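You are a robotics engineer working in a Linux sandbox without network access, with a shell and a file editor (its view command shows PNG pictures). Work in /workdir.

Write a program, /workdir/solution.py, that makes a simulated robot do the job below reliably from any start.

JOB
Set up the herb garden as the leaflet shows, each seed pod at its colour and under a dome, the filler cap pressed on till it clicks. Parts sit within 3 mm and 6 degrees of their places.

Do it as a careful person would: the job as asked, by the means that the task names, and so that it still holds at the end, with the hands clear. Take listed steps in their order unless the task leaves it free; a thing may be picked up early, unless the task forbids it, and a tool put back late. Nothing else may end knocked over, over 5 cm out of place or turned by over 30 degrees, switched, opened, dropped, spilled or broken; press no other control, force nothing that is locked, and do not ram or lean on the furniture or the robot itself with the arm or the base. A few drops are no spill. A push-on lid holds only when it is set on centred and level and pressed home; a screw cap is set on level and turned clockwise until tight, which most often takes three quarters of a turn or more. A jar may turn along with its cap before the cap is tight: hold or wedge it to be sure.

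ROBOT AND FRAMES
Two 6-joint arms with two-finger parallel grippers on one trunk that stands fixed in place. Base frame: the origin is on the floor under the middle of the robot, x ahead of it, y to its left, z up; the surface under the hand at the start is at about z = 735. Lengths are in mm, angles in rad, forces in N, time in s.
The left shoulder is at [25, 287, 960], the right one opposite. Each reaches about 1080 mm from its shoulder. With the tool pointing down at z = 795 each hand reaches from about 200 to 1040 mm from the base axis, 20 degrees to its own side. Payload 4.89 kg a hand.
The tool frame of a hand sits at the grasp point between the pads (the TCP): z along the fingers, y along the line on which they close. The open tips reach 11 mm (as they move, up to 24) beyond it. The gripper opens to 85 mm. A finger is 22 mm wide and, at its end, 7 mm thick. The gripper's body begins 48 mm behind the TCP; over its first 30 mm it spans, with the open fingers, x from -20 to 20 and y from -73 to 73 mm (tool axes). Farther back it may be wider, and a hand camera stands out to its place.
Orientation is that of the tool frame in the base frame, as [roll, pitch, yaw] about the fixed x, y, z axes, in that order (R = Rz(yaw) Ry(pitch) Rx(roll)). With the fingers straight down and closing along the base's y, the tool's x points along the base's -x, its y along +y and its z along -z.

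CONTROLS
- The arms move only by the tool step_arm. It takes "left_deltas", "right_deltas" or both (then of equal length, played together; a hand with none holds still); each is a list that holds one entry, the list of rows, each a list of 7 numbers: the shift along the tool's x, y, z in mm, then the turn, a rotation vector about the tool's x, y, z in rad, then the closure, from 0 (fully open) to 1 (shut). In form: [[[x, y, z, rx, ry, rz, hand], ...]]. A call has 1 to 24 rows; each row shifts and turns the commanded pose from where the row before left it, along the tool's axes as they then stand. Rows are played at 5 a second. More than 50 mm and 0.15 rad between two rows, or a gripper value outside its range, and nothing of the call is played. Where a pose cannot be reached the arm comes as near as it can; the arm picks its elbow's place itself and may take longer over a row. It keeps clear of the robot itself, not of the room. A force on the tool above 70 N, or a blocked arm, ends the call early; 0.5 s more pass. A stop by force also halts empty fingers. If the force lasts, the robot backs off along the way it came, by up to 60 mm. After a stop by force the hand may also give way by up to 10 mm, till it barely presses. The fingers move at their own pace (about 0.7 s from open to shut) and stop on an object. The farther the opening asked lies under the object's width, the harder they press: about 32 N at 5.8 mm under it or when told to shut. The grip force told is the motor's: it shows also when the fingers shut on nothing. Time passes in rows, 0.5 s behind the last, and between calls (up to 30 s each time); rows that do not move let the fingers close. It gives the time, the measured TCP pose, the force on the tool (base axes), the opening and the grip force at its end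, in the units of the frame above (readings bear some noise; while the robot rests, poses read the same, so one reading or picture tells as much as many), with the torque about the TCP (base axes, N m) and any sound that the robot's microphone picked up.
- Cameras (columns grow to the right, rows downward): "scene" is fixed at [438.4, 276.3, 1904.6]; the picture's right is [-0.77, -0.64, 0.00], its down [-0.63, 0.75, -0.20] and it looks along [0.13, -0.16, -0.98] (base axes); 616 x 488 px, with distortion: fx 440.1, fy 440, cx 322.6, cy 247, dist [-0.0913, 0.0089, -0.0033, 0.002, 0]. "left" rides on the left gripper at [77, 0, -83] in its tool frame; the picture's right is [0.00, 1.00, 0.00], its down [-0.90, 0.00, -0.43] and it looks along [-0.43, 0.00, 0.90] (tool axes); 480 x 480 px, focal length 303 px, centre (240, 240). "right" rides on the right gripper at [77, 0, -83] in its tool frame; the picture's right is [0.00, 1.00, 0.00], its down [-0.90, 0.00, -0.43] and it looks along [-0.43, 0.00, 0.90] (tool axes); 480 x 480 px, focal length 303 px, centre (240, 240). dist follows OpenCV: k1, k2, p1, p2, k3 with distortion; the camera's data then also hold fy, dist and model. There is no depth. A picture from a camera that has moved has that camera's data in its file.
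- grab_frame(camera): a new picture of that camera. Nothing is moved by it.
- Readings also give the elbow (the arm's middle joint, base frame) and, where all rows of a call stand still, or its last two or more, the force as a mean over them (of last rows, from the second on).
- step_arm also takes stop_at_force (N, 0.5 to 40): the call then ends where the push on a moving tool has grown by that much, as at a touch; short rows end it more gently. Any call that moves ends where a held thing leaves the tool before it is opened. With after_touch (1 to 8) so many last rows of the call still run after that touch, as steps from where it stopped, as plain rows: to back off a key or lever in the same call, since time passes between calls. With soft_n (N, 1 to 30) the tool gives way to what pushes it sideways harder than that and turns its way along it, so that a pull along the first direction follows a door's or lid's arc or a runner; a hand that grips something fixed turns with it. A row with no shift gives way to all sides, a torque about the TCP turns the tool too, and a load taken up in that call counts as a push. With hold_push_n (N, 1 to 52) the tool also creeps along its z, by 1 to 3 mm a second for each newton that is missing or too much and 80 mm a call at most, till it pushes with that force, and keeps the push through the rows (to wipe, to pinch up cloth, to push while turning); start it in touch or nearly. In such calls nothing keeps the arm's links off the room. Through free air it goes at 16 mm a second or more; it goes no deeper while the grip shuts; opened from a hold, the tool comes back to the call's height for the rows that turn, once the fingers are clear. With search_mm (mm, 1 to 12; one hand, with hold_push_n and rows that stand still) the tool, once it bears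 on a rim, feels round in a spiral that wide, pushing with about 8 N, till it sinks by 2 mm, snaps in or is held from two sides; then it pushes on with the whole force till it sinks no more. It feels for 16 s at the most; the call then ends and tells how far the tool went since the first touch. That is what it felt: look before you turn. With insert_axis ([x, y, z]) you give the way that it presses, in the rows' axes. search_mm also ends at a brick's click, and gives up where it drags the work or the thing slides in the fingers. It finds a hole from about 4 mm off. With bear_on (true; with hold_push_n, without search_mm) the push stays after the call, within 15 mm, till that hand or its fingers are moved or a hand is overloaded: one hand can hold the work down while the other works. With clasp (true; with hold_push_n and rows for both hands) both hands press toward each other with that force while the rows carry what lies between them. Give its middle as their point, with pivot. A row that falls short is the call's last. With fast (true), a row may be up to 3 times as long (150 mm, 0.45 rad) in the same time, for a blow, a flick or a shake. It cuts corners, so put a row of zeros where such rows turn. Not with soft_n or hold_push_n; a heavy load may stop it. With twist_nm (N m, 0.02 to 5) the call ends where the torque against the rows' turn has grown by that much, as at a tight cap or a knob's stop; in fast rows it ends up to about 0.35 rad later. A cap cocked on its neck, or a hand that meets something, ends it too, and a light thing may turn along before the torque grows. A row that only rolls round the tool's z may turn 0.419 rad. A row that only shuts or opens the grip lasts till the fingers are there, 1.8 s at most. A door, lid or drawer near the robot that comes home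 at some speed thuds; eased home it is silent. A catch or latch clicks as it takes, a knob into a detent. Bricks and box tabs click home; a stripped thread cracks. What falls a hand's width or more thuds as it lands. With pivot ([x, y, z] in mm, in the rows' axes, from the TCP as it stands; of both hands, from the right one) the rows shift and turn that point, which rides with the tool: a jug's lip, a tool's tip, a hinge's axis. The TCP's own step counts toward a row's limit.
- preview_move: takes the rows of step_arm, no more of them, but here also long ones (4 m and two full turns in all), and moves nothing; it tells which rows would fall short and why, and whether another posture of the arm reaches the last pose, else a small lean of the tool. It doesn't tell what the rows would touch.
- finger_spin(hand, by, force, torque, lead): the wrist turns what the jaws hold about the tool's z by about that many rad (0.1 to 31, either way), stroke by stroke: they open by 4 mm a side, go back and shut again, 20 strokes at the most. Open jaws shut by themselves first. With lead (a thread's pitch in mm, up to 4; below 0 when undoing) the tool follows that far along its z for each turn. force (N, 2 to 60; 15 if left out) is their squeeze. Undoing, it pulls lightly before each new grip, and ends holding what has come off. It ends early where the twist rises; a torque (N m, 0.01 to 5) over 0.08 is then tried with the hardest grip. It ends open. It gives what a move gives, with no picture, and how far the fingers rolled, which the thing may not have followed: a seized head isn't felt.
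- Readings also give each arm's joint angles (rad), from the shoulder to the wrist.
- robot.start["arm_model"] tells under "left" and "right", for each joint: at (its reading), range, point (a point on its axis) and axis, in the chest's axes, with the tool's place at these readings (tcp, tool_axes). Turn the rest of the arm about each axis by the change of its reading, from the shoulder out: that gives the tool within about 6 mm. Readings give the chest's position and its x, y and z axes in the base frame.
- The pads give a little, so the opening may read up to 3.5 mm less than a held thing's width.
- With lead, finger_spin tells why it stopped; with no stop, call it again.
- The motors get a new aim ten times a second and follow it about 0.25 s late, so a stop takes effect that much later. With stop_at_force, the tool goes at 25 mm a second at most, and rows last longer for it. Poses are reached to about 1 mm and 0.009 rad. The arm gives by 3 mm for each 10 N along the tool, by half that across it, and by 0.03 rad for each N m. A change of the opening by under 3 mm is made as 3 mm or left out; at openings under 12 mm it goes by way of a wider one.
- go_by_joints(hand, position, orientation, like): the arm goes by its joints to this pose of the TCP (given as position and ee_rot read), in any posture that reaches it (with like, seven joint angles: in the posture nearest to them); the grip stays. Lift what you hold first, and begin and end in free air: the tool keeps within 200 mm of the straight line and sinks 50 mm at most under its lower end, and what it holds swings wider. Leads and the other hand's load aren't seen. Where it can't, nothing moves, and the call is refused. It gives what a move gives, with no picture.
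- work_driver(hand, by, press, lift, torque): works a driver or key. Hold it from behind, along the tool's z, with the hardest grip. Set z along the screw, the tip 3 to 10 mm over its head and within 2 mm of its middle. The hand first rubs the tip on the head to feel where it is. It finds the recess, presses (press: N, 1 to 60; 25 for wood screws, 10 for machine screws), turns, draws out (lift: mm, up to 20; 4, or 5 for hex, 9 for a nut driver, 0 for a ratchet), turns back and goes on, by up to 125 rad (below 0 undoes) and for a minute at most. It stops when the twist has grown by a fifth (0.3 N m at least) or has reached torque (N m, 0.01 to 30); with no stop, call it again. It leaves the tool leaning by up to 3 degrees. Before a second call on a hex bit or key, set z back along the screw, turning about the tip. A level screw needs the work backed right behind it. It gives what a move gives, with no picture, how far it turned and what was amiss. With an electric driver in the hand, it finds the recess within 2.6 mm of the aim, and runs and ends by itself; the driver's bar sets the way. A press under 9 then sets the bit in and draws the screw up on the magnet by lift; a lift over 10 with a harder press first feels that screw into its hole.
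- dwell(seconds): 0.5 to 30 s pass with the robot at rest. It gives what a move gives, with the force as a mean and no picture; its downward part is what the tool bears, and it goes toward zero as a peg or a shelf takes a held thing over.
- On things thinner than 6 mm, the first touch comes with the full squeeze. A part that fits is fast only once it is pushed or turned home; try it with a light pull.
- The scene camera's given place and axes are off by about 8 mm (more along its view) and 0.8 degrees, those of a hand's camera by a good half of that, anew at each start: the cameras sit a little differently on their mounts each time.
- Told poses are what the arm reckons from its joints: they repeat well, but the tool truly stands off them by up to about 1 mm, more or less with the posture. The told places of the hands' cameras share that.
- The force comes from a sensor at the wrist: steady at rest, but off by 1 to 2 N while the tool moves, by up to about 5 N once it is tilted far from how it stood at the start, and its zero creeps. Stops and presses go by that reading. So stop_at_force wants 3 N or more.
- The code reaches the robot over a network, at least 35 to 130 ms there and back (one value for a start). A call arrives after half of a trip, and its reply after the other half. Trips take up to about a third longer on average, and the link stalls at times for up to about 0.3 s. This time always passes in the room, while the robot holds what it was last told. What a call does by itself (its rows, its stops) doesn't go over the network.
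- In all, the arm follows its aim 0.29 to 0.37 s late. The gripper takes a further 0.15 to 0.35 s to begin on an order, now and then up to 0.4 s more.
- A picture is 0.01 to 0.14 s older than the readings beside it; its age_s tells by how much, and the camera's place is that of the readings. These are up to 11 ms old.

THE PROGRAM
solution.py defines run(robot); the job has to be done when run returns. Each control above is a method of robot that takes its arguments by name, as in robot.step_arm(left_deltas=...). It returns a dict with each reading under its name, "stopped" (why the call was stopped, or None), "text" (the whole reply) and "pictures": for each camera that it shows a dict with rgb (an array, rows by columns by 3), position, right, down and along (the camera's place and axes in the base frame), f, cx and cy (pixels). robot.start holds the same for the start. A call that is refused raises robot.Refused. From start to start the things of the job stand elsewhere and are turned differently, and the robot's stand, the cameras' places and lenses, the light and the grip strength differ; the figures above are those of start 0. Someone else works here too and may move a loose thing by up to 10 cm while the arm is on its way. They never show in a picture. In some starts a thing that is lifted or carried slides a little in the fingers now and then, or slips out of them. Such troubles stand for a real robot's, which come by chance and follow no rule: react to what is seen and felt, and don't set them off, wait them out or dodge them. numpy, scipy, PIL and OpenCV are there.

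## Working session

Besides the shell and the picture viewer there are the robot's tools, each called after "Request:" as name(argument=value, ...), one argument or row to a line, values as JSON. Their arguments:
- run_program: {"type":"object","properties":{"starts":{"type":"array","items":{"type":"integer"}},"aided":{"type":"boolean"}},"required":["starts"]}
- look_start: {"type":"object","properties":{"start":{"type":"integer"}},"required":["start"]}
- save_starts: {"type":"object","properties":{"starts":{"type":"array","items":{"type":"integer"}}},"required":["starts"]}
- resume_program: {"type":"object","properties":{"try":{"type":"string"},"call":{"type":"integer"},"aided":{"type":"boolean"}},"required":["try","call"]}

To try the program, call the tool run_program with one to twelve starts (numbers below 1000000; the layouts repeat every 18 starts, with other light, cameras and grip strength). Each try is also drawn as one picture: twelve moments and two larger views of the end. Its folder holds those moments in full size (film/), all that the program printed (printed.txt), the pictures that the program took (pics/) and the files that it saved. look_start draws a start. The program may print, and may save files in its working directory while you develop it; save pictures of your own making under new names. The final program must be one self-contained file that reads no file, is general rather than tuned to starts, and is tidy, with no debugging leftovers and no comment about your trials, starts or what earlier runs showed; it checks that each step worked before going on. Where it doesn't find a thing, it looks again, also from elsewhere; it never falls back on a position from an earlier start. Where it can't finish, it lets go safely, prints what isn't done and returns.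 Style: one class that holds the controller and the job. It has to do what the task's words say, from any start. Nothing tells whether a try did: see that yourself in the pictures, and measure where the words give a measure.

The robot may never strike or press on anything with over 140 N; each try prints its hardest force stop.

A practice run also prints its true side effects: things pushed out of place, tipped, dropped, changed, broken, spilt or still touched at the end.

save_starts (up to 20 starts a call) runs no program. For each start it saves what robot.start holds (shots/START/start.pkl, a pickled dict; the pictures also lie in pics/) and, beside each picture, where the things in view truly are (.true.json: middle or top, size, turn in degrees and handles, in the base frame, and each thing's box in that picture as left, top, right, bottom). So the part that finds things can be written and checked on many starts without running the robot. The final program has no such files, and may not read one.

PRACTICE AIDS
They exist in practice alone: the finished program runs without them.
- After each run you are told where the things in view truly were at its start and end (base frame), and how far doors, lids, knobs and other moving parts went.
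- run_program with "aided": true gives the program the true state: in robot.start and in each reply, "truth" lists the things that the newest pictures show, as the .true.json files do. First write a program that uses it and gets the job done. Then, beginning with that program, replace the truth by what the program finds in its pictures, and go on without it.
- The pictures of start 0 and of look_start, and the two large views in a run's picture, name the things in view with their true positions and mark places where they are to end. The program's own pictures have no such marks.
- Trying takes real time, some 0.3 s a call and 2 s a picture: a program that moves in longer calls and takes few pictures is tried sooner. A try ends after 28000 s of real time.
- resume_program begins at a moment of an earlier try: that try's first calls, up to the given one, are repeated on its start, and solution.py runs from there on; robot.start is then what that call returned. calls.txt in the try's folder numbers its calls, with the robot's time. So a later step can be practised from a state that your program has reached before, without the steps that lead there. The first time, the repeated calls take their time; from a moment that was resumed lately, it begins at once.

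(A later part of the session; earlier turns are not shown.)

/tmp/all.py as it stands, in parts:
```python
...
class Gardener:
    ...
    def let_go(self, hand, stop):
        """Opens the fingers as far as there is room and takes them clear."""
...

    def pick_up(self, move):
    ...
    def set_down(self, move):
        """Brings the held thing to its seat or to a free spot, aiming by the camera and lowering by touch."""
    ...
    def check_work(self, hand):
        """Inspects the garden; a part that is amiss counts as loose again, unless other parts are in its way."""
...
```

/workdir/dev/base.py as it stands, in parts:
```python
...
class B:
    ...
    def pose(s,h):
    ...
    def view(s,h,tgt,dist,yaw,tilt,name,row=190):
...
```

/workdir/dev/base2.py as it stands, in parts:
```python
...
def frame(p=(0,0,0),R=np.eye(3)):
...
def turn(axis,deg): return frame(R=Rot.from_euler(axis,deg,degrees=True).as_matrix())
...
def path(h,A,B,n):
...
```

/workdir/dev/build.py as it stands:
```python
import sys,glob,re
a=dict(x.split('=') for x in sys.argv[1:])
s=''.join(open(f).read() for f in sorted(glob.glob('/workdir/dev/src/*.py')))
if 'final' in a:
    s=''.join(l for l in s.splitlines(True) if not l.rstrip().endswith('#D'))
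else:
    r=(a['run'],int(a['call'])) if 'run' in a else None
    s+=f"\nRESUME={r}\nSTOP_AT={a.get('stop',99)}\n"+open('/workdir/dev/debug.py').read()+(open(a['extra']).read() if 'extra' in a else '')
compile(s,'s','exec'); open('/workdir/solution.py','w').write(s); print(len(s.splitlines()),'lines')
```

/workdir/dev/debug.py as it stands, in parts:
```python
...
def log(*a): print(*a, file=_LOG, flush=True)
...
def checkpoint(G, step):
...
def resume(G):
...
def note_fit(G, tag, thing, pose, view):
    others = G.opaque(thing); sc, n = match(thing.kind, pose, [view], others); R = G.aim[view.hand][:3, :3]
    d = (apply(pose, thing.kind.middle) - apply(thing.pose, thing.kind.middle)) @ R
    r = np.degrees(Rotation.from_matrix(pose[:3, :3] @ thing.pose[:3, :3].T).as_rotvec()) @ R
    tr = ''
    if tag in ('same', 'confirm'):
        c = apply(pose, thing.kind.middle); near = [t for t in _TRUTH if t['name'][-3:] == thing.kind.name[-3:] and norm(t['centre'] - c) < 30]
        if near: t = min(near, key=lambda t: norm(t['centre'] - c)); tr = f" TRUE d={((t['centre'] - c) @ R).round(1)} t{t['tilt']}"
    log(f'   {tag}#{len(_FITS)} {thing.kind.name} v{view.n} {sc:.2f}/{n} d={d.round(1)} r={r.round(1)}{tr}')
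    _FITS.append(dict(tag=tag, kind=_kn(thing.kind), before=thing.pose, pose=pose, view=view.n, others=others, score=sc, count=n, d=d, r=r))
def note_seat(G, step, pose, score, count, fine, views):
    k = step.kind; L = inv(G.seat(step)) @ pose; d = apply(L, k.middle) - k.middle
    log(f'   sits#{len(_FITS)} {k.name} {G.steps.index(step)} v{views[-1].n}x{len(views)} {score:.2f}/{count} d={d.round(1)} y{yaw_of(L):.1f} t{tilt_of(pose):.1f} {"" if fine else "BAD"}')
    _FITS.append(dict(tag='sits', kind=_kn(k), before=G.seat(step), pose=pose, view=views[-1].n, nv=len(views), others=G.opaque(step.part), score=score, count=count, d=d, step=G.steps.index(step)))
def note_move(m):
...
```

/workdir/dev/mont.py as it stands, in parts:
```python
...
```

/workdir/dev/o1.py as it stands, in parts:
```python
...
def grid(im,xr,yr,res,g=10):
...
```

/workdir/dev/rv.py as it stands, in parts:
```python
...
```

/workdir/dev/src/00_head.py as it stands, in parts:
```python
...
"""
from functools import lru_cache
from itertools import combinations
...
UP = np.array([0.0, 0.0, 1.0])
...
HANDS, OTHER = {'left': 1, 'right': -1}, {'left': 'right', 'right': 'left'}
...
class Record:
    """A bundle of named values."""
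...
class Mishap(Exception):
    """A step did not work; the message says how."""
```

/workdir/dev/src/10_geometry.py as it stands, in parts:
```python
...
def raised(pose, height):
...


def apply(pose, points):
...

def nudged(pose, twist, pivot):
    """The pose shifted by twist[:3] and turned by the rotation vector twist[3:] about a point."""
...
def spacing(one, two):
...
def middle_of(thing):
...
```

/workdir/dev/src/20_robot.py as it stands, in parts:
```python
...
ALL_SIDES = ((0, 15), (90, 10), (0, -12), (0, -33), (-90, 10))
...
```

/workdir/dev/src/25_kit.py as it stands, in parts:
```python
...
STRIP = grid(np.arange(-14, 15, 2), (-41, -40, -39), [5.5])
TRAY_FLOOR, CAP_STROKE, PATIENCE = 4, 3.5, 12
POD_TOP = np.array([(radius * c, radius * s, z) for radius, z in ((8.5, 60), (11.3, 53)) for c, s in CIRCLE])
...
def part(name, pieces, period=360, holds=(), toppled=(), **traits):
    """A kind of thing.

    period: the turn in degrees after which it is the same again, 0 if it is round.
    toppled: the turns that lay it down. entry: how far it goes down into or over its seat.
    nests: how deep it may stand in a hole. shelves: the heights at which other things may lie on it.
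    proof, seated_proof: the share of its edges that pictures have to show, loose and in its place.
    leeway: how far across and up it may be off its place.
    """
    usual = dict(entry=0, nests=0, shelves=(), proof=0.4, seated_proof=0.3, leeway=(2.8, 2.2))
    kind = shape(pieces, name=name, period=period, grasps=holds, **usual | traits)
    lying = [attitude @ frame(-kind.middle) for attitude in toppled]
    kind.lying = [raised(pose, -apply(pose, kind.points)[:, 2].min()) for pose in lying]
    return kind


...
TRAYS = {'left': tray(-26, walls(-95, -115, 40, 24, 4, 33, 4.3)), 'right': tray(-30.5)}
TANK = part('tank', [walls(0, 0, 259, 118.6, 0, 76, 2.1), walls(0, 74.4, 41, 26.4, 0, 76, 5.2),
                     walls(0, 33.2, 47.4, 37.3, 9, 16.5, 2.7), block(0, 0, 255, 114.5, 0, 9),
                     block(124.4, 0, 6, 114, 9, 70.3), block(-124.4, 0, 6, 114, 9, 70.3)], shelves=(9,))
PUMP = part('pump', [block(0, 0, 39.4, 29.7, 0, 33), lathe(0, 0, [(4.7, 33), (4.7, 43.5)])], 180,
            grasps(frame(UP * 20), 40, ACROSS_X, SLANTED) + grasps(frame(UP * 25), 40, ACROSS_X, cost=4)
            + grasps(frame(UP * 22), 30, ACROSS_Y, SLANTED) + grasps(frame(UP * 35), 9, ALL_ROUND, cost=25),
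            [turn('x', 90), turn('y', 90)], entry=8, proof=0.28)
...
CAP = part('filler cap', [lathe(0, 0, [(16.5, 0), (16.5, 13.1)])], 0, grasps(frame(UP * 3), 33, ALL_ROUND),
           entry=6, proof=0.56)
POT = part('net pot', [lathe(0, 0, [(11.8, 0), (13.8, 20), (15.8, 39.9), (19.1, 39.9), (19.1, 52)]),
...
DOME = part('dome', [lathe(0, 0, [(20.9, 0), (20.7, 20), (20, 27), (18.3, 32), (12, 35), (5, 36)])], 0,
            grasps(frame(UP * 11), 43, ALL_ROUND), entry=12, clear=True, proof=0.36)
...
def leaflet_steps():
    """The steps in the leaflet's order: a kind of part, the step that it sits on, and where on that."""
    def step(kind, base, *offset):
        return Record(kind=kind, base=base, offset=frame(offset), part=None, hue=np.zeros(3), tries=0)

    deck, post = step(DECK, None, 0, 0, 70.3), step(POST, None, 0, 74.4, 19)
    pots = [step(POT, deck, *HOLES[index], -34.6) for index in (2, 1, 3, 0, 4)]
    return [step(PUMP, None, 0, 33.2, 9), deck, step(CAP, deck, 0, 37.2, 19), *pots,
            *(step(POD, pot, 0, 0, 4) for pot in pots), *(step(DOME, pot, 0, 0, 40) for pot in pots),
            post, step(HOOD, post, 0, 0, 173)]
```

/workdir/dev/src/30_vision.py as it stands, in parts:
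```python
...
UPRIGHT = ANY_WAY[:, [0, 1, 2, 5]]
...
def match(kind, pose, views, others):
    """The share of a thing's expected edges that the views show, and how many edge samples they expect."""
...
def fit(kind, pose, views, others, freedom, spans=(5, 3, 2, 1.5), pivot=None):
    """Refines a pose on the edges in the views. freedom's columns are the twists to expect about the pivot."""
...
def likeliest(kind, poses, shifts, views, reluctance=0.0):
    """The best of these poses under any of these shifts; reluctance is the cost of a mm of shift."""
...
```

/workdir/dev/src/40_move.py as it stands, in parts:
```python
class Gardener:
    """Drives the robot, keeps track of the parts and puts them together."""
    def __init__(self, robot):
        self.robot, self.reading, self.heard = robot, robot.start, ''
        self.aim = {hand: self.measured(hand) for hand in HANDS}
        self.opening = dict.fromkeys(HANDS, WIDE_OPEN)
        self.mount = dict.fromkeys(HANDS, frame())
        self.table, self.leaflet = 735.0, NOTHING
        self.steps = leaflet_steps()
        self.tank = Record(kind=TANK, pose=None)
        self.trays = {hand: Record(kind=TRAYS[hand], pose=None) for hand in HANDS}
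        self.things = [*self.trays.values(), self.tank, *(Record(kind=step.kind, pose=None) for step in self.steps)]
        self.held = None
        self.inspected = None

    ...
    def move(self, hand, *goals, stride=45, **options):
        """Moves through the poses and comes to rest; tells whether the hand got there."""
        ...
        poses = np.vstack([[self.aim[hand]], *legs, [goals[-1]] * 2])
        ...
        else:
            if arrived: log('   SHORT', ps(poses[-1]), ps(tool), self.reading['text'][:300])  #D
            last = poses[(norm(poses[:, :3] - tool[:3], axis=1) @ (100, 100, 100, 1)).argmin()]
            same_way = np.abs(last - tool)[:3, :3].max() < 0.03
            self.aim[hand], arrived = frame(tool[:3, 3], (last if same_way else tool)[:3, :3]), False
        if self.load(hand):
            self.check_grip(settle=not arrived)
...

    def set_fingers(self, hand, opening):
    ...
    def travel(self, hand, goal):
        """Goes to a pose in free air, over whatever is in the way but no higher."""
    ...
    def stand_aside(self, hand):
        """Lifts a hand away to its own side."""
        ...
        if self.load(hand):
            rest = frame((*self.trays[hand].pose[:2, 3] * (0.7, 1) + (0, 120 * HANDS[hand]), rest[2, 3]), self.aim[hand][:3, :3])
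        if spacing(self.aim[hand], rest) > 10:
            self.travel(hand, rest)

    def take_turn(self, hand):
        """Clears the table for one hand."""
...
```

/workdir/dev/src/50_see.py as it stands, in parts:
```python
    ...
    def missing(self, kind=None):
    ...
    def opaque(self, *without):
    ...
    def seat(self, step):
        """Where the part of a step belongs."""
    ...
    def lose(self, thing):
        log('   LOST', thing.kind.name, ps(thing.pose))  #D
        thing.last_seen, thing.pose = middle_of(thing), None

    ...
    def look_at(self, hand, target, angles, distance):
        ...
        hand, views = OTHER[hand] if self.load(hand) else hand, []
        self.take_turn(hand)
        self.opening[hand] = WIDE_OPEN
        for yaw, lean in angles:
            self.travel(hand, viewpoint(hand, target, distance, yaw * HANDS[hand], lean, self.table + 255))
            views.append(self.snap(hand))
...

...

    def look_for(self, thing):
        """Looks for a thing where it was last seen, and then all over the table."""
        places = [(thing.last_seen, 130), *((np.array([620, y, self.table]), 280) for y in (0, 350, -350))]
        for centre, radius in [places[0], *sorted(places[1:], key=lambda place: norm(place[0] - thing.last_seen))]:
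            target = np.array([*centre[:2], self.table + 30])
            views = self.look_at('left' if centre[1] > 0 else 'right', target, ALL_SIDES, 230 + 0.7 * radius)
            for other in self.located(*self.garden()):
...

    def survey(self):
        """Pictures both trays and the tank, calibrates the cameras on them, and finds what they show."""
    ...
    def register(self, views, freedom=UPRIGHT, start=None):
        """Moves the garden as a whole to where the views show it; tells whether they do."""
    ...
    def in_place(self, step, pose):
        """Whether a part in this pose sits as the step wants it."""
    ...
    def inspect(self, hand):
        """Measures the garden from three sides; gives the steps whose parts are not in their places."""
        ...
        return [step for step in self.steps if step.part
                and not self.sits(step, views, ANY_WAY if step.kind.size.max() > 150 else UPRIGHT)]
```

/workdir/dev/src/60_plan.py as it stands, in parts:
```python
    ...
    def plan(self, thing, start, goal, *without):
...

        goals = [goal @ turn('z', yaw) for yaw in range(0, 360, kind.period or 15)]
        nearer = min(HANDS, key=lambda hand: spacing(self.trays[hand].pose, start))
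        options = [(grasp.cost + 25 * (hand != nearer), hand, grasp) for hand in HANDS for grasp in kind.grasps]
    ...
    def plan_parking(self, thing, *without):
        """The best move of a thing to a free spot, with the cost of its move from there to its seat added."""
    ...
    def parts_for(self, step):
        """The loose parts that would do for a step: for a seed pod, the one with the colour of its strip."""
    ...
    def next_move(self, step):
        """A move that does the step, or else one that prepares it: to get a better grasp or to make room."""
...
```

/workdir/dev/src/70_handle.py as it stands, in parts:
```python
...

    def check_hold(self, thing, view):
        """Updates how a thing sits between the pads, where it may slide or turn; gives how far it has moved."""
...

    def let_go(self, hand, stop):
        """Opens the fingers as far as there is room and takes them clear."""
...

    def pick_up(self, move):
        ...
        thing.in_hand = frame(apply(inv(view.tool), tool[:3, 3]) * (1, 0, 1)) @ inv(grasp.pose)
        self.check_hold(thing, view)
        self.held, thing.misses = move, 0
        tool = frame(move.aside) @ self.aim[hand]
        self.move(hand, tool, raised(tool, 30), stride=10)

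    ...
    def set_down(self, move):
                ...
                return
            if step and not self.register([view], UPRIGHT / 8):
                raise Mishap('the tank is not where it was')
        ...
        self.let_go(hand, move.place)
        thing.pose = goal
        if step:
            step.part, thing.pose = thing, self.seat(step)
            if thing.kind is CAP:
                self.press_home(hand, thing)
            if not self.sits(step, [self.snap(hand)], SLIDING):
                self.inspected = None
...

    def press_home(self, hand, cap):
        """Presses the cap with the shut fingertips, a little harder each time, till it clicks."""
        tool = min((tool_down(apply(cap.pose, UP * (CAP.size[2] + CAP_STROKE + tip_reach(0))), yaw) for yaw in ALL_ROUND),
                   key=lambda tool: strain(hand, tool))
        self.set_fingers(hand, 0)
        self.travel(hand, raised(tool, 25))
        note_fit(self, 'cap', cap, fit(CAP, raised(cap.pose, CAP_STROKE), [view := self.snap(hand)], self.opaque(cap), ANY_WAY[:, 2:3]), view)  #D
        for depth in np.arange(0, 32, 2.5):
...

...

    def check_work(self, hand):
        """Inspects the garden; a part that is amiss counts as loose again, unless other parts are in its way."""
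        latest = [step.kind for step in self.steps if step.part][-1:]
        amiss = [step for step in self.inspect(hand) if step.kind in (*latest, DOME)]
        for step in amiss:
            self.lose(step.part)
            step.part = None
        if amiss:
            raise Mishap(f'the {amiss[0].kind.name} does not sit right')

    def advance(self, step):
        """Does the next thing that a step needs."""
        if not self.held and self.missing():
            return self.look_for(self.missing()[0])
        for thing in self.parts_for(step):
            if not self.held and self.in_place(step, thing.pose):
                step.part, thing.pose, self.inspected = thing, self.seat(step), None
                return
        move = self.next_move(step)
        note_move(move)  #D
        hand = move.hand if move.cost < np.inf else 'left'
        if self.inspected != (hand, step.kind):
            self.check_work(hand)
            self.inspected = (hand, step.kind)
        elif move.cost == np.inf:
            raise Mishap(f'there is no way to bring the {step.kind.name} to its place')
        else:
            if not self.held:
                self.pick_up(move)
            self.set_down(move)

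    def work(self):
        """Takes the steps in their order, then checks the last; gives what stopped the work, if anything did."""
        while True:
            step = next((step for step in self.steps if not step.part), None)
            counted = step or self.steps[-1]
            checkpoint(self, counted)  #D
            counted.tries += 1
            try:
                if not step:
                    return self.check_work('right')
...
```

View /workdir/start0/pics/000_scene.png

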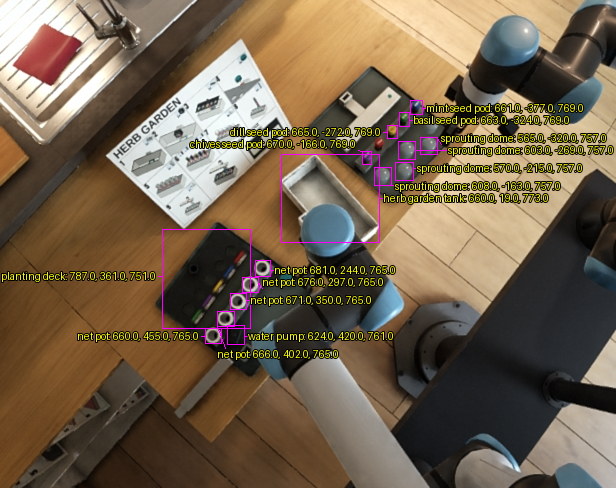

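```bash
cd /workdir/runs; grep -v found 009_start1/log.txt | cut -c1-330 | head -64; cat 009_start1/calls.txt | sed -n 68,85p | cut -c1-200
```

```text
   pads [ 4.71  0.93 -2.31] [ 0.91 84.  ]
   mount [-5.04 -1.44  1.39] 727
   pads [ 6.66  1.41 -8.69] [ 0.93 84.  ]
   mount [-1.36  0.99 -0.99] 613
== step 0 pump call 32 t=62 real=92 cpu=26
   plan pump(636.7,356.1,739.1 y175.6 t0.0)  left c9 (5,4) w40 o56/56 lean 24/24
   register v16 0.61/1649 d=[-0.9 -0.2 -1.5] yaw 0.10
== step 0 pump call 39 t=101 real=129 cpu=26
   plan pump(636.7,356.1,739.1 y175.6 t0.0)  left c9 (5,4) w40 o56/56 lean 24/24
   confirm#0 pump v17 0.46/118 d=[ 0.8 -0.2 -0.3] r=[-0.9  0.  -2.1] TRUE d=[-0.9  0.5  0.2] t0
   grip True 40.0 39.9 [-1.6 -0.5  4.3]
   same#1 pump v18 0.32/82 d=[0. 0. 0.] r=[0. 0. 0.] TRUE d=[-0.   0.5 -0.2] t0
   refined#2 pump v18 0.36/83 d=[ 0.8  0.  -0. ] r=[0. 0. 0.]
   slid#3 pump v18 0.50/82 d=[-2.4  0.1  3.4] r=[-0.  2.  0.]
   same#4 pump v19 0.36/119 d=[0. 0. 0.] r=[0. 0. 0.] TRUE d=[-1.2  0.7 -0. ] t0
   refined#5 pump v19 0.39/119 d=[0.5 0.  0. ] r=[0. 0. 0.]
   slid#6 pump v19 0.59/116 d=[-2.7  0.2  3.3] r=[-0.   0.4 -0. ]
   register v19 0.55/235 d=[-0.3 -0.6 -0.5] yaw 0.13
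   aim [11.99 -0.06 19.07] 40.0
   same#7 pump v20 0.53/116 d=[0. 0. 0.] r=[0. 0. 0.] TRUE d=[ 2.2  1.1 -4.1] t0
   refined#8 pump v20 0.53/116 d=[-0.1 -0.   0. ] r=[0. 0. 0.]
   slid#9 pump v20 0.55/116 d=[-0.5  0.   0.3] r=[ 0.  -0.9 -0. ]
   register v20 0.59/222 d=[ 0.  -0.1 -0. ] yaw -0.01
   aim [ 6.08  0.09 13.71] 40.0
   touch True -0.0 [-0.5 -2.6 -0.4] [-0.19, -0.18, 0.14]
   sits#10 pump 0 v21x1 0.51/125 d=[-0.1 -1.2  0. ] y4.3 t0.0 
== step 1 deck call 56 t=134 real=175 cpu=27
   plan deck(848.5,303.9,739.1 y-91.5 t0.0)  left c4 (2,2) w26 o42/42 lean 0/0
   register v24 0.57/1912 d=[0.2 1.  0.4] yaw 0.03
   sits#11 pump 0 v24x3 0.46/352 d=[ 0.3 -0.7  0.8] y1.2 t0.0 
== step 1 deck call 62 t=147 real=189 cpu=28
   plan deck(848.5,303.9,739.1 y-91.5 t0.0)  left c4 (2,2) w26 o42/42 lean 0/0
   confirm#12 deck v25 0.76/508 d=[-0.1 -0.1  0. ] r=[-0.  0. -0.] TRUE d=[-0.4  0.2 -0.2] t0
   grip True 26.0 33.6 [0.8 0.  1.3]
   same#13 deck v26 0.60/325 d=[0. 0. 0.] r=[0. 0. 0.] TRUE d=[-0.3  0.4 -0.4] t0
   refined#14 deck v26 0.76/325 d=[ 0.2 -0.1  0.4] r=[-0.2 -0.2 -0.1]
   slid#15 deck v26 0.76/325 d=[ 0.2 -0.1  0.4] r=[-0.2 -0.2 -0.1]
   same#16 deck v27 0.82/325 d=[0. 0. 0.] r=[0. 0. 0.] TRUE d=[-0.6  1.1 -0.3] t0
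   refined#17 deck v27 0.84/325 d=[ 0.  -0.   0.3] r=[ 0.  -0.1 -0. ]
   slid#18 deck v27 0.84/325 d=[ 0.  -0.   0.3] r=[ 0.  -0.1 -0. ]
   register v27 0.83/37 d=[-0.2 -0.1 -0.6] yaw 0.24
   aim [-0.69 -0.16 22.18] 26.0
   touch True 7.6 [-0.9  0.3  1.5] [-0.09, -0.06, 0.0]
   stop: stopped in row 3 (left hand): it sank and bears again, or is held from two sides; the commanded pose is now the measured one [0.3 0.6 0.9]
   search [-0.29  0.48 -1.08] [0.3 0.6 0.9] stopped in row 3 (left hand): it sank and bears again, or is held from two sides; the commanded pose is now the measured one ['time: 175.7', 'the left tool went since the first touch: [1.0, 0.0, -6.4]', 'stopped in row 3 (left hand): it sank and bears again, or is held from two sides; 
   sits#19 deck 1 v28x1 0.63/516 d=[-0.3 -0.1  0. ] y-0.3 t0.0 
== step 2 filler cap call 78 t=182 real=242 cpu=28
   plan filler cap(612.4,227.1,739.1 y-1.0 t0.0)  left c5 (4,1) w33 o49/49 lean 12/12
   register v31 0.69/2368 d=[ 0.3 -0.1  1.8] yaw -0.37
   sits#20 pump 0 v31x3 0.00/0 d=[ 0.3 -0.7  0.8] y1.2 t0.0 BAD
   sits#21 deck 1 v31x3 0.73/1469 d=[-0.1 -0.   0.1] y-0.0 t0.3 
== step 2 filler cap call 84 t=195 real=256 cpu=29
   plan filler cap(612.4,227.1,739.1 y-1.0 t0.0)  left c5 (4,1) w33 o49/49 lean 12/12
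   confirm#22 filler cap v32 0.82/52 d=[ 0.2 -0.5 -0.1] r=[0.2 0.  0.8]
   grip True 32.4 40.7 [ 0.4 -0.3  0.6]
   same#23 filler cap v33 0.49/28 d=[0. 0. 0.] r=[0. 0. 0.]
   refined#24 filler cap v33 0.56/28 d=[ 0.3 -0.   0. ] r=[0. 0. 0.]
   slid#25 filler cap v33 0.73/26 d=[-1.3  0.1  2.7] r=[ 0.  -5.   0.1]
   same#26 filler cap v34 0.73/41 d=[0. 0. 0.] r=[0. 0. 0.]
   refined#27 filler cap v34 0.73/41 d=[-0. -0.  0.] r=[0. 0. 0.]
   slid#28 filler cap v34 0.73/41 d=[-0.1  0.   0.1] r=[ 0.  -0.2  0. ]
   register v34 0.65/504 d=[ 0.7  0.  -1.1] yaw 0.12
   aim [ 2.61  1.66 17.51] 32.4
   same#29 filler cap v35 0.76/41 d=[0. 0. 0.] r=[0. 0. 0.]
68 160.3 s step_arm
69 164.5 s step_arm
70 164.6 s grab_frame
71 166.1 s step_arm
72 167.8 s step_arm
73 169.3 s step_arm
74 175.7 s step_arm
75 177.3 s step_arm
76 179.7 s step_arm
77 181.9 s step_arm
78 181.9 s grab_frame
79 187.2 s step_arm
80 187.3 s grab_frame
81 191.4 s step_arm
82 191.5 s grab_frame
83 195.1 s step_arm
84 195.2 s grab_frame
85 199.3 s step_arm
```

```bash
cd /workdir/dev; cat off.py; nproc; free -g; df -h /workdir | tail -1; python rv.py 009_start6 4 v17 v18 v19 v21 v26 v27 v33 v34 v36 v37 v38 v41
```

```text
import os; os.environ['OMP_NUM_THREADS']='1'; os.environ['OPENBLAS_NUM_THREADS']='1'
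import pickle,sys,glob,json,time
_s=''.join(open(f).read() for f in sorted(glob.glob('/workdir/dev/src/*.py'))); open('/tmp/all.py','w').write(_s); exec(compile(_s,'/tmp/all.py','exec'))
cv2.setNumThreads(1)
from mont import mont
np.set_printoptions(suppress=True,precision=2,linewidth=200)
gam=lambda im,g=.7:(255*(np.clip(im,0,255)/255.)**g).astype(np.uint8)
def at(x,y,z,yaw): return frame((x,y,z))@turn('z',yaw)
F4=np.diag([5,5,5,0,0,.1])[:,[0,1,2,5]]; F6=np.diag([5,5,5,.1,.1,.1]);F3=F4[:,[0,1,3]]
def crop(kind,pose,v,size=460,others=NOTHING,pad=20):
    _,p,n=visible_edges(kind,pose,v,others); uv=project(v,p); a=project(v,apply(pose,kind.edges[:,:3])).clip(0,480); c=(a.min(0)+a.max(0))/2; s=size/((a.max(0)-a.min(0)).max()+pad)
    im=cv2.warpAffine(gam(v.rgb),np.array([[s,0,size/2-s*c[0]],[0,s,size/2-s*c[1]]]),(size,size),flags=cv2.INTER_CUBIC)
    for q in (uv-c)*s+size/2: cv2.circle(im,tuple(np.round(q*8).astype(int)),8,(255,0,0),-1,cv2.LINE_AA,3)
    return im[::-1,::-1].copy()
def overlay(things,v,s=2):
    im=cv2.resize(gam(v.rgb),None,fx=s,fy=s,interpolation=cv2.INTER_CUBIC)
    for i,(kind,pose) in enumerate(things):
        _,p,n=visible_edges(kind,pose,v,NOTHING)
        for q in (project(v,p)+.5)*s-.5: cv2.circle(im,tuple(np.round(q*8).astype(int)),6,[(255,0,0),(0,255,0),(255,0,255),(0,255,255)][i%4],-1,cv2.LINE_AA,3)
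    return im[::-1,::-1].copy()
def load(s,cal=True):
    P=pickle.load(open(f'/workdir/runs/{"005" if s==0 else "006"}_start{s}/pics.pkl','rb'))
    W={k:view_of(c,85) for k,c in P.items() if k!='scene' and k[0]!='g'}
    for k,v in W.items(): v.hand=P[k]['hand']
    f=f'/tmp/cal{s}.pkl'
    if not os.path.exists(f): pickle.dump({h:calibrate([v for v in W.values() if v.hand==h]) for h in HANDS},open(f,'wb'))
    C=pickle.load(open(f,'rb'))
    if cal:
        for v in W.values(): v.pose=v.told@C[v.hand][0]
    tr=json.load(open(f'/workdir/shots/{s}/pics/000_scene.true.json'))['things']
    return W,np.vstack([c[1] for c in C.values()]),tr
VERB=[0]
def log(*a):
    if VERB[0]: print(*a)
def keep_view(*a): pass
def ps(p): return f'({p[0,3]:.1f},{p[1,3]:.1f},{p[2,3]:.1f} y{yaw_of(p):.1f} t{tilt_of(p):.1f})'
2
               total        used        free      shared  buff/cache   available
Mem:               3           0           3           0           0           3
Swap:              0           0           0
/dev/vda        252G  1.8G   80G   3% /
```

View /tmp/m.png

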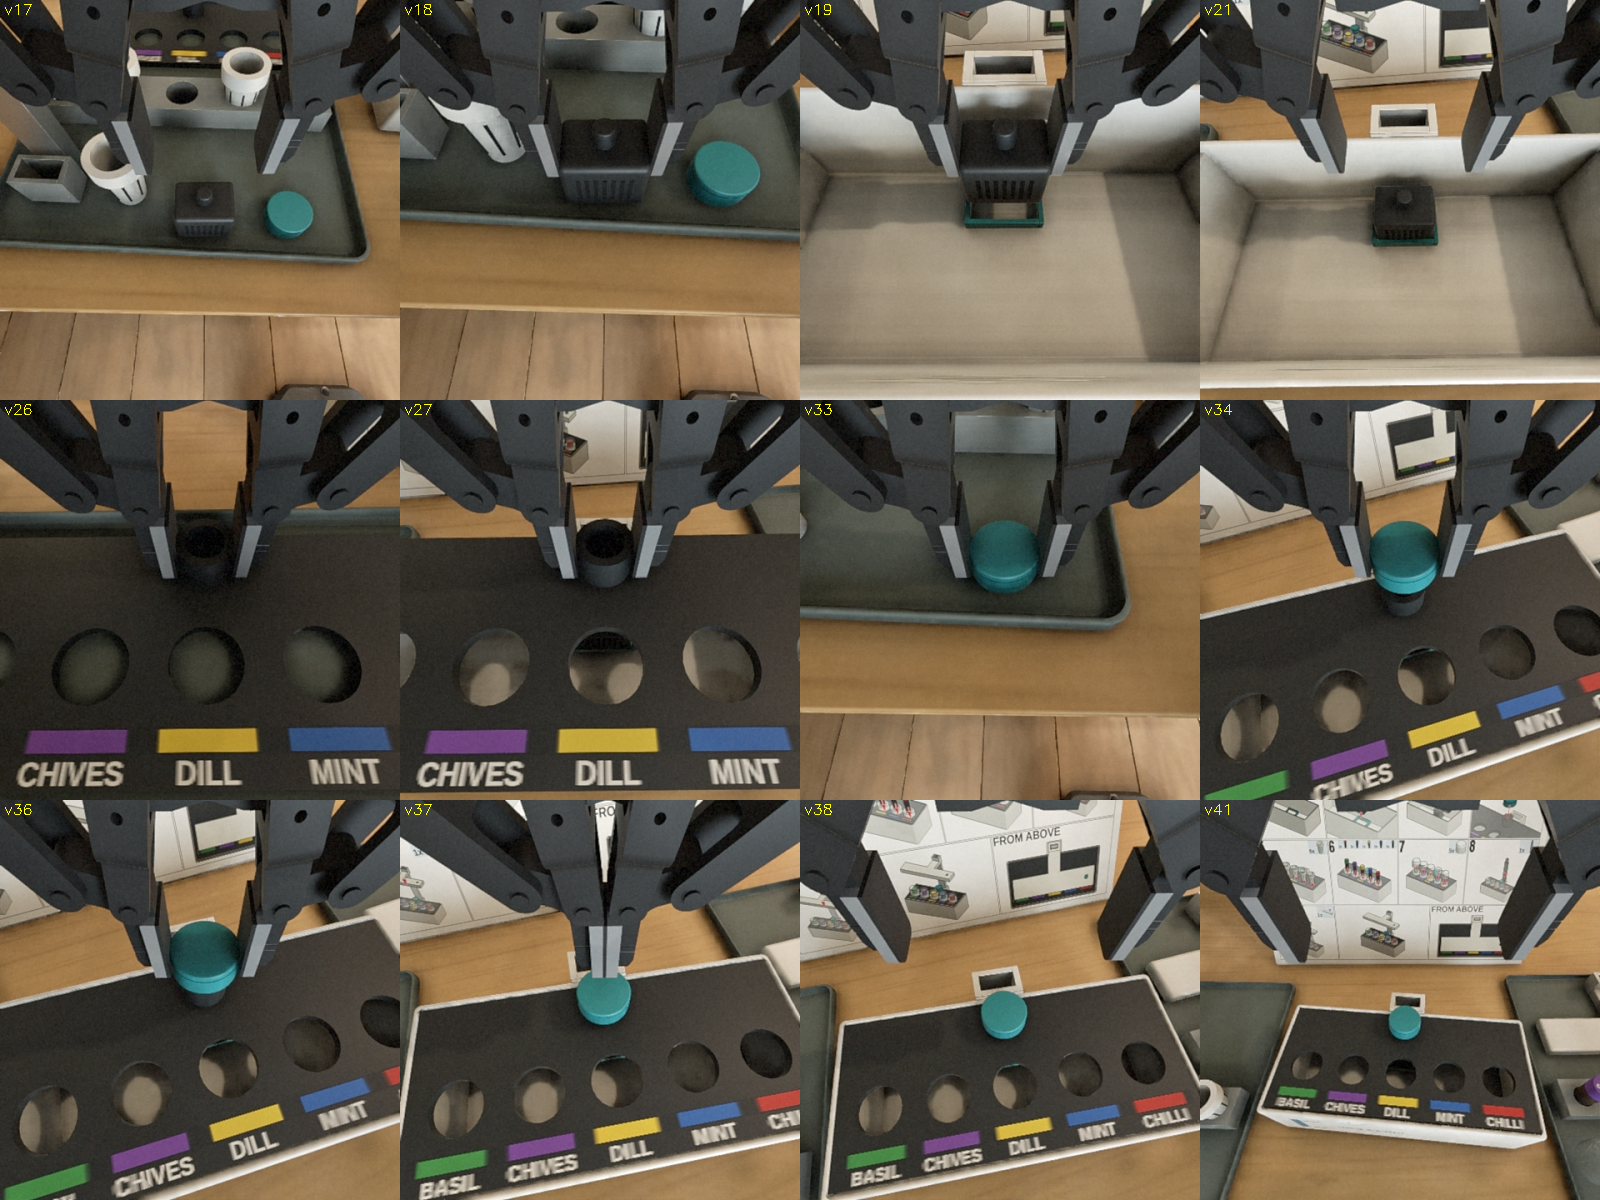

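```bash
cd /workdir/dev; cat > /tmp/ed.py <<'EOF'
import glob
def rep(old,new,count=1):
    hits=[f for f in sorted(glob.glob('/workdir/dev/src/*.py'))+['/workdir/dev/debug.py'] if old in open(f).read()]
    n=sum(open(f).read().count(old) for f in hits)
    assert n==count,(n,old)
    for f in hits:
        s=open(f).read(); open(f,'w').write(s.replace(old,new))
def block(start,end,new):
    hits=[f for f in sorted(glob.glob('/workdir/dev/src/*.py')) if start in open(f).read()]
    assert len(hits)==1,(hits,start)
    s=open(hits[0]).read(); assert s.count(start)==1,start
    a=s.index(start); b=s.index(end,a+1) if end else len(s)
    open(hits[0],'w').write(s[:a]+new+s[b:])
EOF
cp /tmp/ed.py ed.py; git init -q . 2>/dev/null; git add -A src *.py >/dev/null 2>&1; git -c user.name=a -c user.email=a@b commit -qm base 2>&1 | tail -1
cat > /tmp/e1.py <<'EOF'
import sys; sys.path.insert(0,'/workdir/dev')
from ed import *
rep("TRAY_FLOOR, CAP_STROKE, PATIENCE = 4, 3.5, 12","TRAY_FLOOR, CAP_STROKE, PATIENCE = 4, 1.4, 12")
rep("           entry=6, proof=0.56)","           entry=10, proof=0.56)")
rep("step(CAP, deck, 0, 37.2, 19)","step(CAP, deck, 0, 37.2, 13.4)")
rep("step(PUMP, None, 0, 33.2, 9)","step(PUMP, None, 0, 33, 9)")
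rep("""            last = poses[(norm(poses[:, :3] - tool[:3], axis=1) @ (100, 100, 100, 1)).argmin()]
            same_way = np.abs(last - tool)[:3, :3].max() < 0.03
            self.aim[hand], arrived = frame(tool[:3, 3], (last if same_way else tool)[:3, :3]), False
""","""            self.aim[hand], arrived = tool, False
""")
rep("""        self.tank = Record(kind=TANK, pose=None)
        self.trays = {hand: Record(kind=TRAYS[hand], pose=None) for hand in HANDS}
        self.things = [*self.trays.values(), self.tank, *(Record(kind=step.kind, pose=None) for step in self.steps)]
""","""        self.things = [Record(kind=kind, pose=None, last_seen=None, sought_at=None, misses=0)
                       for kind in (*TRAYS.values(), TANK, *(step.kind for step in self.steps))]
        self.trays, self.tank = dict(zip(TRAYS, self.things)), self.things[2]
""")
rep("""            rest = frame((*self.trays[hand].pose[:2, 3] * (0.7, 1) + (0, 120 * HANDS[hand]), rest[2, 3]), self.aim[hand][:3, :3])
""","""            x, y, _ = self.trays[hand].last_seen
            rest = frame((0.8 * x, y + 120 * HANDS[hand], self.table + 330), self.aim[hand][:3, :3])
""")
rep("spacing(self.trays[hand].pose, start))","norm(self.trays[hand].last_seen - start[:3, 3]))")
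block("    def check_hold(","    def let_go(",'''    def look_in_hand(self, thing, view, start, reach):
        """The pose near start in which a thing appears between the pads, along which it may slide and turn."""
        kind, axes, pads = thing.kind, view.tool[:3, :3], apply(view.tool, (0, 0, 14))
        near, angles = 0.75 * np.arange(-reach, reach + 1), np.arange(-2 * reach, 2 * reach + 1, 1 if kind.large else 4)
        turned = [nudged(start, np.r_[0, 0, 0, angle * axes[:, 1]], pads) for angle in np.radians(angles)]
        freedom = np.kron(np.eye(2), axes) * (2, 0.3, 2, 0.004, 0.05, 0.004)
        return fit(kind, likeliest(kind, turned, grid(near, [0], near) @ axes.T, [view], 0.008), [view],
                   self.opaque(thing), freedom, (3, 2, 1.5), pads)

    def check_hold(self, thing, view):
        """Updates how a held thing sits in the hand, where it looks different; gives how far it has moved."""
        kind, others = thing.kind, self.opaque(thing)
        before = view.tool @ thing.in_hand @ thing.looks
        now = self.look_in_hand(thing, view, before, 12)
        gain = match(kind, now, [view], others)[0] - match(kind, before, [view], others)[0]
        moved = norm(apply(now, kind.points) - apply(before, kind.points), axis=1).max()
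        note_hold(self, thing, before, now, gain, moved, view)  #D
        changed = gain > 0.12 and moved > 2 or kind.large and gain > 0 and moved < 3
        thing.pose = (now if changed else before) @ inv(thing.looks)
        thing.in_hand = inv(view.tool) @ thing.pose
        note_fit(self, 'held', thing, thing.pose, view)  #D
        return moved * changed

''')
rep("""        self.check_hold(thing, view)
        self.held, thing.misses = move, 0
""","""        thing.pose = view.tool @ thing.in_hand
        # One close view places a small part less well than the grasp does, so only later changes of its looks count.
        thing.looks = frame() if thing.kind.large else inv(thing.pose) @ self.look_in_hand(thing, view, thing.pose, 6)
        self.check_hold(thing, view)  #D
        self.held, thing.misses = move, 0
""")
rep("""    lying = [attitude @ frame(-kind.middle) for attitude in toppled]
""","""    kind.large = kind.size.max() > 150
    lying = [attitude @ frame(-kind.middle) for attitude in toppled]
""")
rep("ANY_WAY if step.kind.size.max() > 150 else UPRIGHT","ANY_WAY if step.kind.large else UPRIGHT")
rep("self.register([view], UPRIGHT / 8)","self.register([view], UPRIGHT / (8, 8, 30, 300))")
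rep("""        thing.pose = goal
        if step:
            step.part, thing.pose = thing, self.seat(step)
            if thing.kind is CAP:
                self.press_home(hand, thing)
            if not""","""        thing.pose, thing.misses = goal, 0
        if step:
            self.finish(hand, step, thing)
            if not""")
rep('''    def press_home(self, hand, cap):
        """Presses the cap with the shut fingertips, a little harder each time, till it clicks."""
''','''    def finish(self, hand, step, thing):
        """Counts a step as done with this part; the cap has to click first."""
        thing.pose = self.seat(step)
        if thing.kind is CAP and 'snap' not in self.heard:
            self.press_home(hand, thing)
            if 'snap' not in self.heard:
                thing.misses += 1
                self.lose(thing)
                raise Mishap('the filler cap did not click')
        step.part = thing

    def press_home(self, hand, cap):
        """Presses the cap with the shut fingertips, a little harder each time, till it clicks."""
''')
rep("""        self.set_fingers(hand, 0)
        self.travel(hand, raised(tool, 25))
""","""        self.take_turn(hand)
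        self.set_fingers(hand, 0)
        self.travel(hand, raised(tool, 25))
""")
block("    def check_work(",None,'''    def check_work(self, hand):
        """Inspects the garden; a part that is amiss counts as loose again, unless it is fast or under others."""
        latest = [step.kind for step in self.steps if step.part][-1:]
        amiss = [step for step in self.inspect(hand) if step.kind in (*latest, DOME) and step.kind is not CAP]
        for step in amiss:
            self.lose(step.part)
            step.part = None
        if amiss:
            raise Mishap(f'the {amiss[0].kind.name} does not sit right')

    def advance(self, step):
        """Does the next thing that a step needs."""
        if self.tank.last_seen is None:
            return self.survey()
        if not self.held:
            for thing in self.missing():
                if thing.kind in (TANK, step.kind) or thing.sought_at is not step.kind:
                    thing.sought_at = step.kind
                    return self.look_for(thing, step.tries)
            for thing in self.parts_for(step):
                if thing.misses < 2 and self.in_place(step, thing.pose):
                    self.inspected = None
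                    return self.finish('left', step, thing)
        move = self.next_move(step)
        note_move(move)  #D
        hand = move.hand if move.cost < np.inf else 'left'
        if self.inspected != (hand, step.kind):
            self.check_work(hand)
            self.inspected = (hand, step.kind)
        elif move.cost == np.inf:
            for thing in () if self.held else self.parts_for(step):
                self.lose(thing)
            raise Mishap(f'there is no way to bring the {step.kind.name} to its place')
        else:
            if not self.held:
                self.pick_up(move)
            self.set_down(move)

    def work(self):
        """Takes the steps in their order, then checks the last; gives what stopped the work, if anything did."""
        while True:
            step = next((step for step in self.steps if not step.part), None)
            counted = step or self.steps[-1]
            checkpoint(self, counted)  #D
            counted.tries += 1
            try:
                if not step:
                    return self.check_work('right')
                self.advance(step)
            except Mishap as mishap:
                log('   MISHAP', mishap)  #D
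                if counted.tries > PATIENCE:
                    return mishap
                if self.held:
                    self.inspected = None
            if counted.tries > 2 * PATIENCE:
                return Mishap(f'the {counted.kind.name} took too many tries')

    def withdraw(self):
        """Puts down whatever is still held, on a free spot if it can, and takes both hands away."""
        with suppress(Mishap):
            move = self.held and self.plan_parking(self.held.thing)
            if move and move.cost < np.inf:
                self.set_down(move)
        with suppress(Mishap):
            if self.held:
                hand, tool = self.held.hand, self.aim[self.held.hand]
                self.move(hand, raised(tool, self.table - tool[2, 3]), stride=5, stop_at_force=4)
                self.let_go(hand, Record(opening=self.held.pick.opening, away=120 * UP))
        for hand in HANDS:
            with suppress(Mishap):
                self.stand_aside(hand)

    def run(self):
        resume(self)  #D
        trouble = self.work()
        self.withdraw()
        if trouble:
            print(f'Stopped: {trouble}. Not done:', ', '.join(step.kind.name for step in self.steps if not step.part))
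        else:
            print('The herb garden is set up.')


def run(robot):
    Gardener(robot).run()
''')
rep("from functools import lru_cache","from contextlib import suppress\nfrom functools import lru_cache")
rep('''    def look_for(self, thing):
        """Looks for a thing where it was last seen, and then all over the table."""
''','''    def look_for(self, thing, attempt):
        """Looks for a thing where it was last seen, and then all over the table, from other sides at each attempt."""
        angles = np.array(ALL_SIDES) + (20 * (attempt % 3 - 1), 0)
''')
rep("target, ALL_SIDES, 230 + 0.7 * radius)","target, angles, 230 + 0.7 * radius)")
rep("thing.last_seen, thing.pose = middle_of(thing), None","thing.last_seen, thing.pose, thing.sought_at = middle_of(thing), None, None")
rep("if tag in ('same', 'confirm'):","if tag in ('held', 'confirm'):")
rep("def note_seat(","""def note_hold(G, thing, before, now, gain, moved, view):
    R = view.tool[:3, :3]; p = apply(view.tool, (0, 0, 14)); D = now @ inv(before)
    log(f'   hold gain {gain:.2f} moved {moved:.1f} d={((apply(D, p) - p) @ R).round(1)} r={(np.degrees(Rotation.from_matrix(D[:3, :3]).as_rotvec()) @ R).round(1)}')
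def note_seat(""")
EOF
python /tmp/e1.py && python build.py
```

```text
bash: line 50: git: command not found
1617 lines
```

Request:
run_program(
  starts=[6,1],
  aided=true,
)

```text
start 6: the program ran to its end; ended at 1229 s after 569 calls; force stops 0; side effects: none; picture: runs/010_start6/film.png
truly, at the start (base frame, mm): herb garden tank middle [608.0, 44.0, 773.0], turned -96.0 degrees; water pump middle [457.0, 339.0, 761.0], turned 91.0 degrees; planting deck middle [686.0, 357.0, 751.0], turned -92.0 degrees; net pot middle [572.0, 466.0, 765.0], turned -92.0 degrees; basil seed pod middle [570.0, -318.0, 769.0], turned -90.0 degrees; sprouting dome middle [508.0, -159.0, 757.0], turned -90.0 degrees; net pot middle [570.0, 413.0, 765.0], turned -92.0 degrees; chives seed pod middle [570.0, -159.0, 769.0], turned -90.0 degrees; sprouting dome middle [472.0, -212.0, 757.0], turned -90.0 degrees; net pot middle [480.0, 399.0, 765.0], turned -75.0 degrees; dill seed pod middle [570.0, -265.0, 769.0], turned -90.0 degrees; sprouting dome middle [508.0, -265.0, 757.0], turned -90.0 degrees; net pot middle [567.0, 308.0, 765.0], turned -92.0 degrees; mint seed pod middle [570.0, -370.0, 769.0], turned -90.0 degrees; sprouting dome middle [472.0, -318.0, 757.0], turned -90.0 degrees; net pot middle [565.0, 255.0, 765.0], turned -92.0 degrees
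truly, at the end (base frame, mm): herb garden tank middle [608.0, 43.0, 773.0], turned -96.0 degrees; planting deck middle [594.0, 44.0, 817.0], turned -96.0 degrees; net pot middle [586.0, 93.0, 797.0], turned 143.0 degrees; basil seed pod middle [592.0, 141.0, 805.0], turned -37.0 degrees; sprouting dome middle [581.0, 43.0, 829.0], turned -153.0 degrees; net pot middle [592.0, 141.0, 797.0], turned -174.0 degrees; chives seed pod middle [586.0, 92.0, 805.0], turned -44.0 degrees; sprouting dome middle [578.0, -4.0, 829.0], turned -38.0 degrees; net pot middle [578.0, -3.0, 797.0], turned -70.0 degrees; dill seed pod middle [581.0, 46.0, 805.0], turned 23.0 degrees; sprouting dome middle [591.0, 141.0, 829.0], turned -34.0 degrees; net pot middle [581.0, 44.0, 797.0], turned -87.0 degrees; mint seed pod middle [578.0, -4.0, 805.0], turned -44.0 degrees; sprouting dome middle [581.0, 43.0, 856.0], turned 27.0 degrees; net pot middle [573.0, -52.0, 797.0], turned 174.0 degrees; chilli seed pod middle [574.0, -51.0, 805.0], turned -35.0 degrees
Stopped: the dome did not go down into its place. Not done: dome, dome, dome, dome, lamp post, lamp hood

start 1: the program ran to its end; ended at 1358 s after 610 calls; force stops 0; side effects: none; picture: runs/010_start1/film.png
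truly, at the start (base frame, mm): herb garden tank middle [699.0, -7.0, 773.0], turned 173.0 degrees; water pump middle [637.0, 356.0, 761.0], turned -4.0 degrees; planting deck middle [849.0, 304.0, 751.0], turned -91.0 degrees; net pot middle [735.0, 413.0, 765.0], turned -91.0 degrees; basil seed pod middle [722.0, -385.0, 769.0], turned -88.0 degrees; sprouting dome middle [654.0, -229.0, 757.0], turned -88.0 degrees; net pot middle [734.0, 360.0, 765.0], turned -91.0 degrees; chives seed pod middle [716.0, -227.0, 769.0], turned -88.0 degrees; sprouting dome middle [620.0, -283.0, 757.0], turned -88.0 degrees; net pot middle [732.0, 307.0, 765.0], turned -91.0 degrees; dill seed pod middle [720.0, -332.0, 769.0], turned -88.0 degrees; sprouting dome middle [658.0, -335.0, 757.0], turned -88.0 degrees; net pot middle [618.0, 410.0, 765.0], turned 89.0 degrees; mint seed pod middle [725.0, -438.0, 769.0], turned -88.0 degrees; sprouting dome middle [625.0, -389.0, 757.0], turned -88.0 degrees; net pot middle [730.0, 202.0, 765.0], turned -91.0 degrees
truly, at the end (base frame, mm): herb garden tank middle [699.0, -8.0, 773.0], turned 172.0 degrees; planting deck middle [702.0, 6.0, 817.0], turned 172.0 degrees; net pot middle [656.0, 23.0, 797.0], turned -113.0 degrees; basil seed pod middle [798.0, 6.0, 805.0], turned -63.0 degrees; sprouting dome middle [705.0, 17.0, 829.0], turned -78.0 degrees; net pot middle [704.0, 18.0, 797.0], turned 131.0 degrees; chives seed pod middle [753.0, 12.0, 805.0], turned -73.0 degrees; sprouting dome middle [641.0, 447.0, 775.0], turned -177.0 degrees; net pot middle [752.0, 12.0, 797.0], turned -134.0 degrees; dill seed pod middle [705.0, 18.0, 805.0], turned -58.0 degrees; sprouting dome middle [799.0, 6.0, 829.0], turned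 -110.0 degrees; net pot middle [663.0, 469.0, 757.0], turned -95.0 degrees; mint seed pod middle [657.0, 24.0, 805.0], turned -63.0 degrees; sprouting dome middle [656.0, 23.0, 829.0], turned -77.0 degrees; net pot middle [798.0, 7.0, 797.0], turned -79.0 degrees; chilli seed pod middle [658.0, 463.0, 759.0], turned -160.0 degrees
Stopped: there is no way to bring the dome to its place. Not done: dome, dome, dome, dome, lamp post, lamp hood
```

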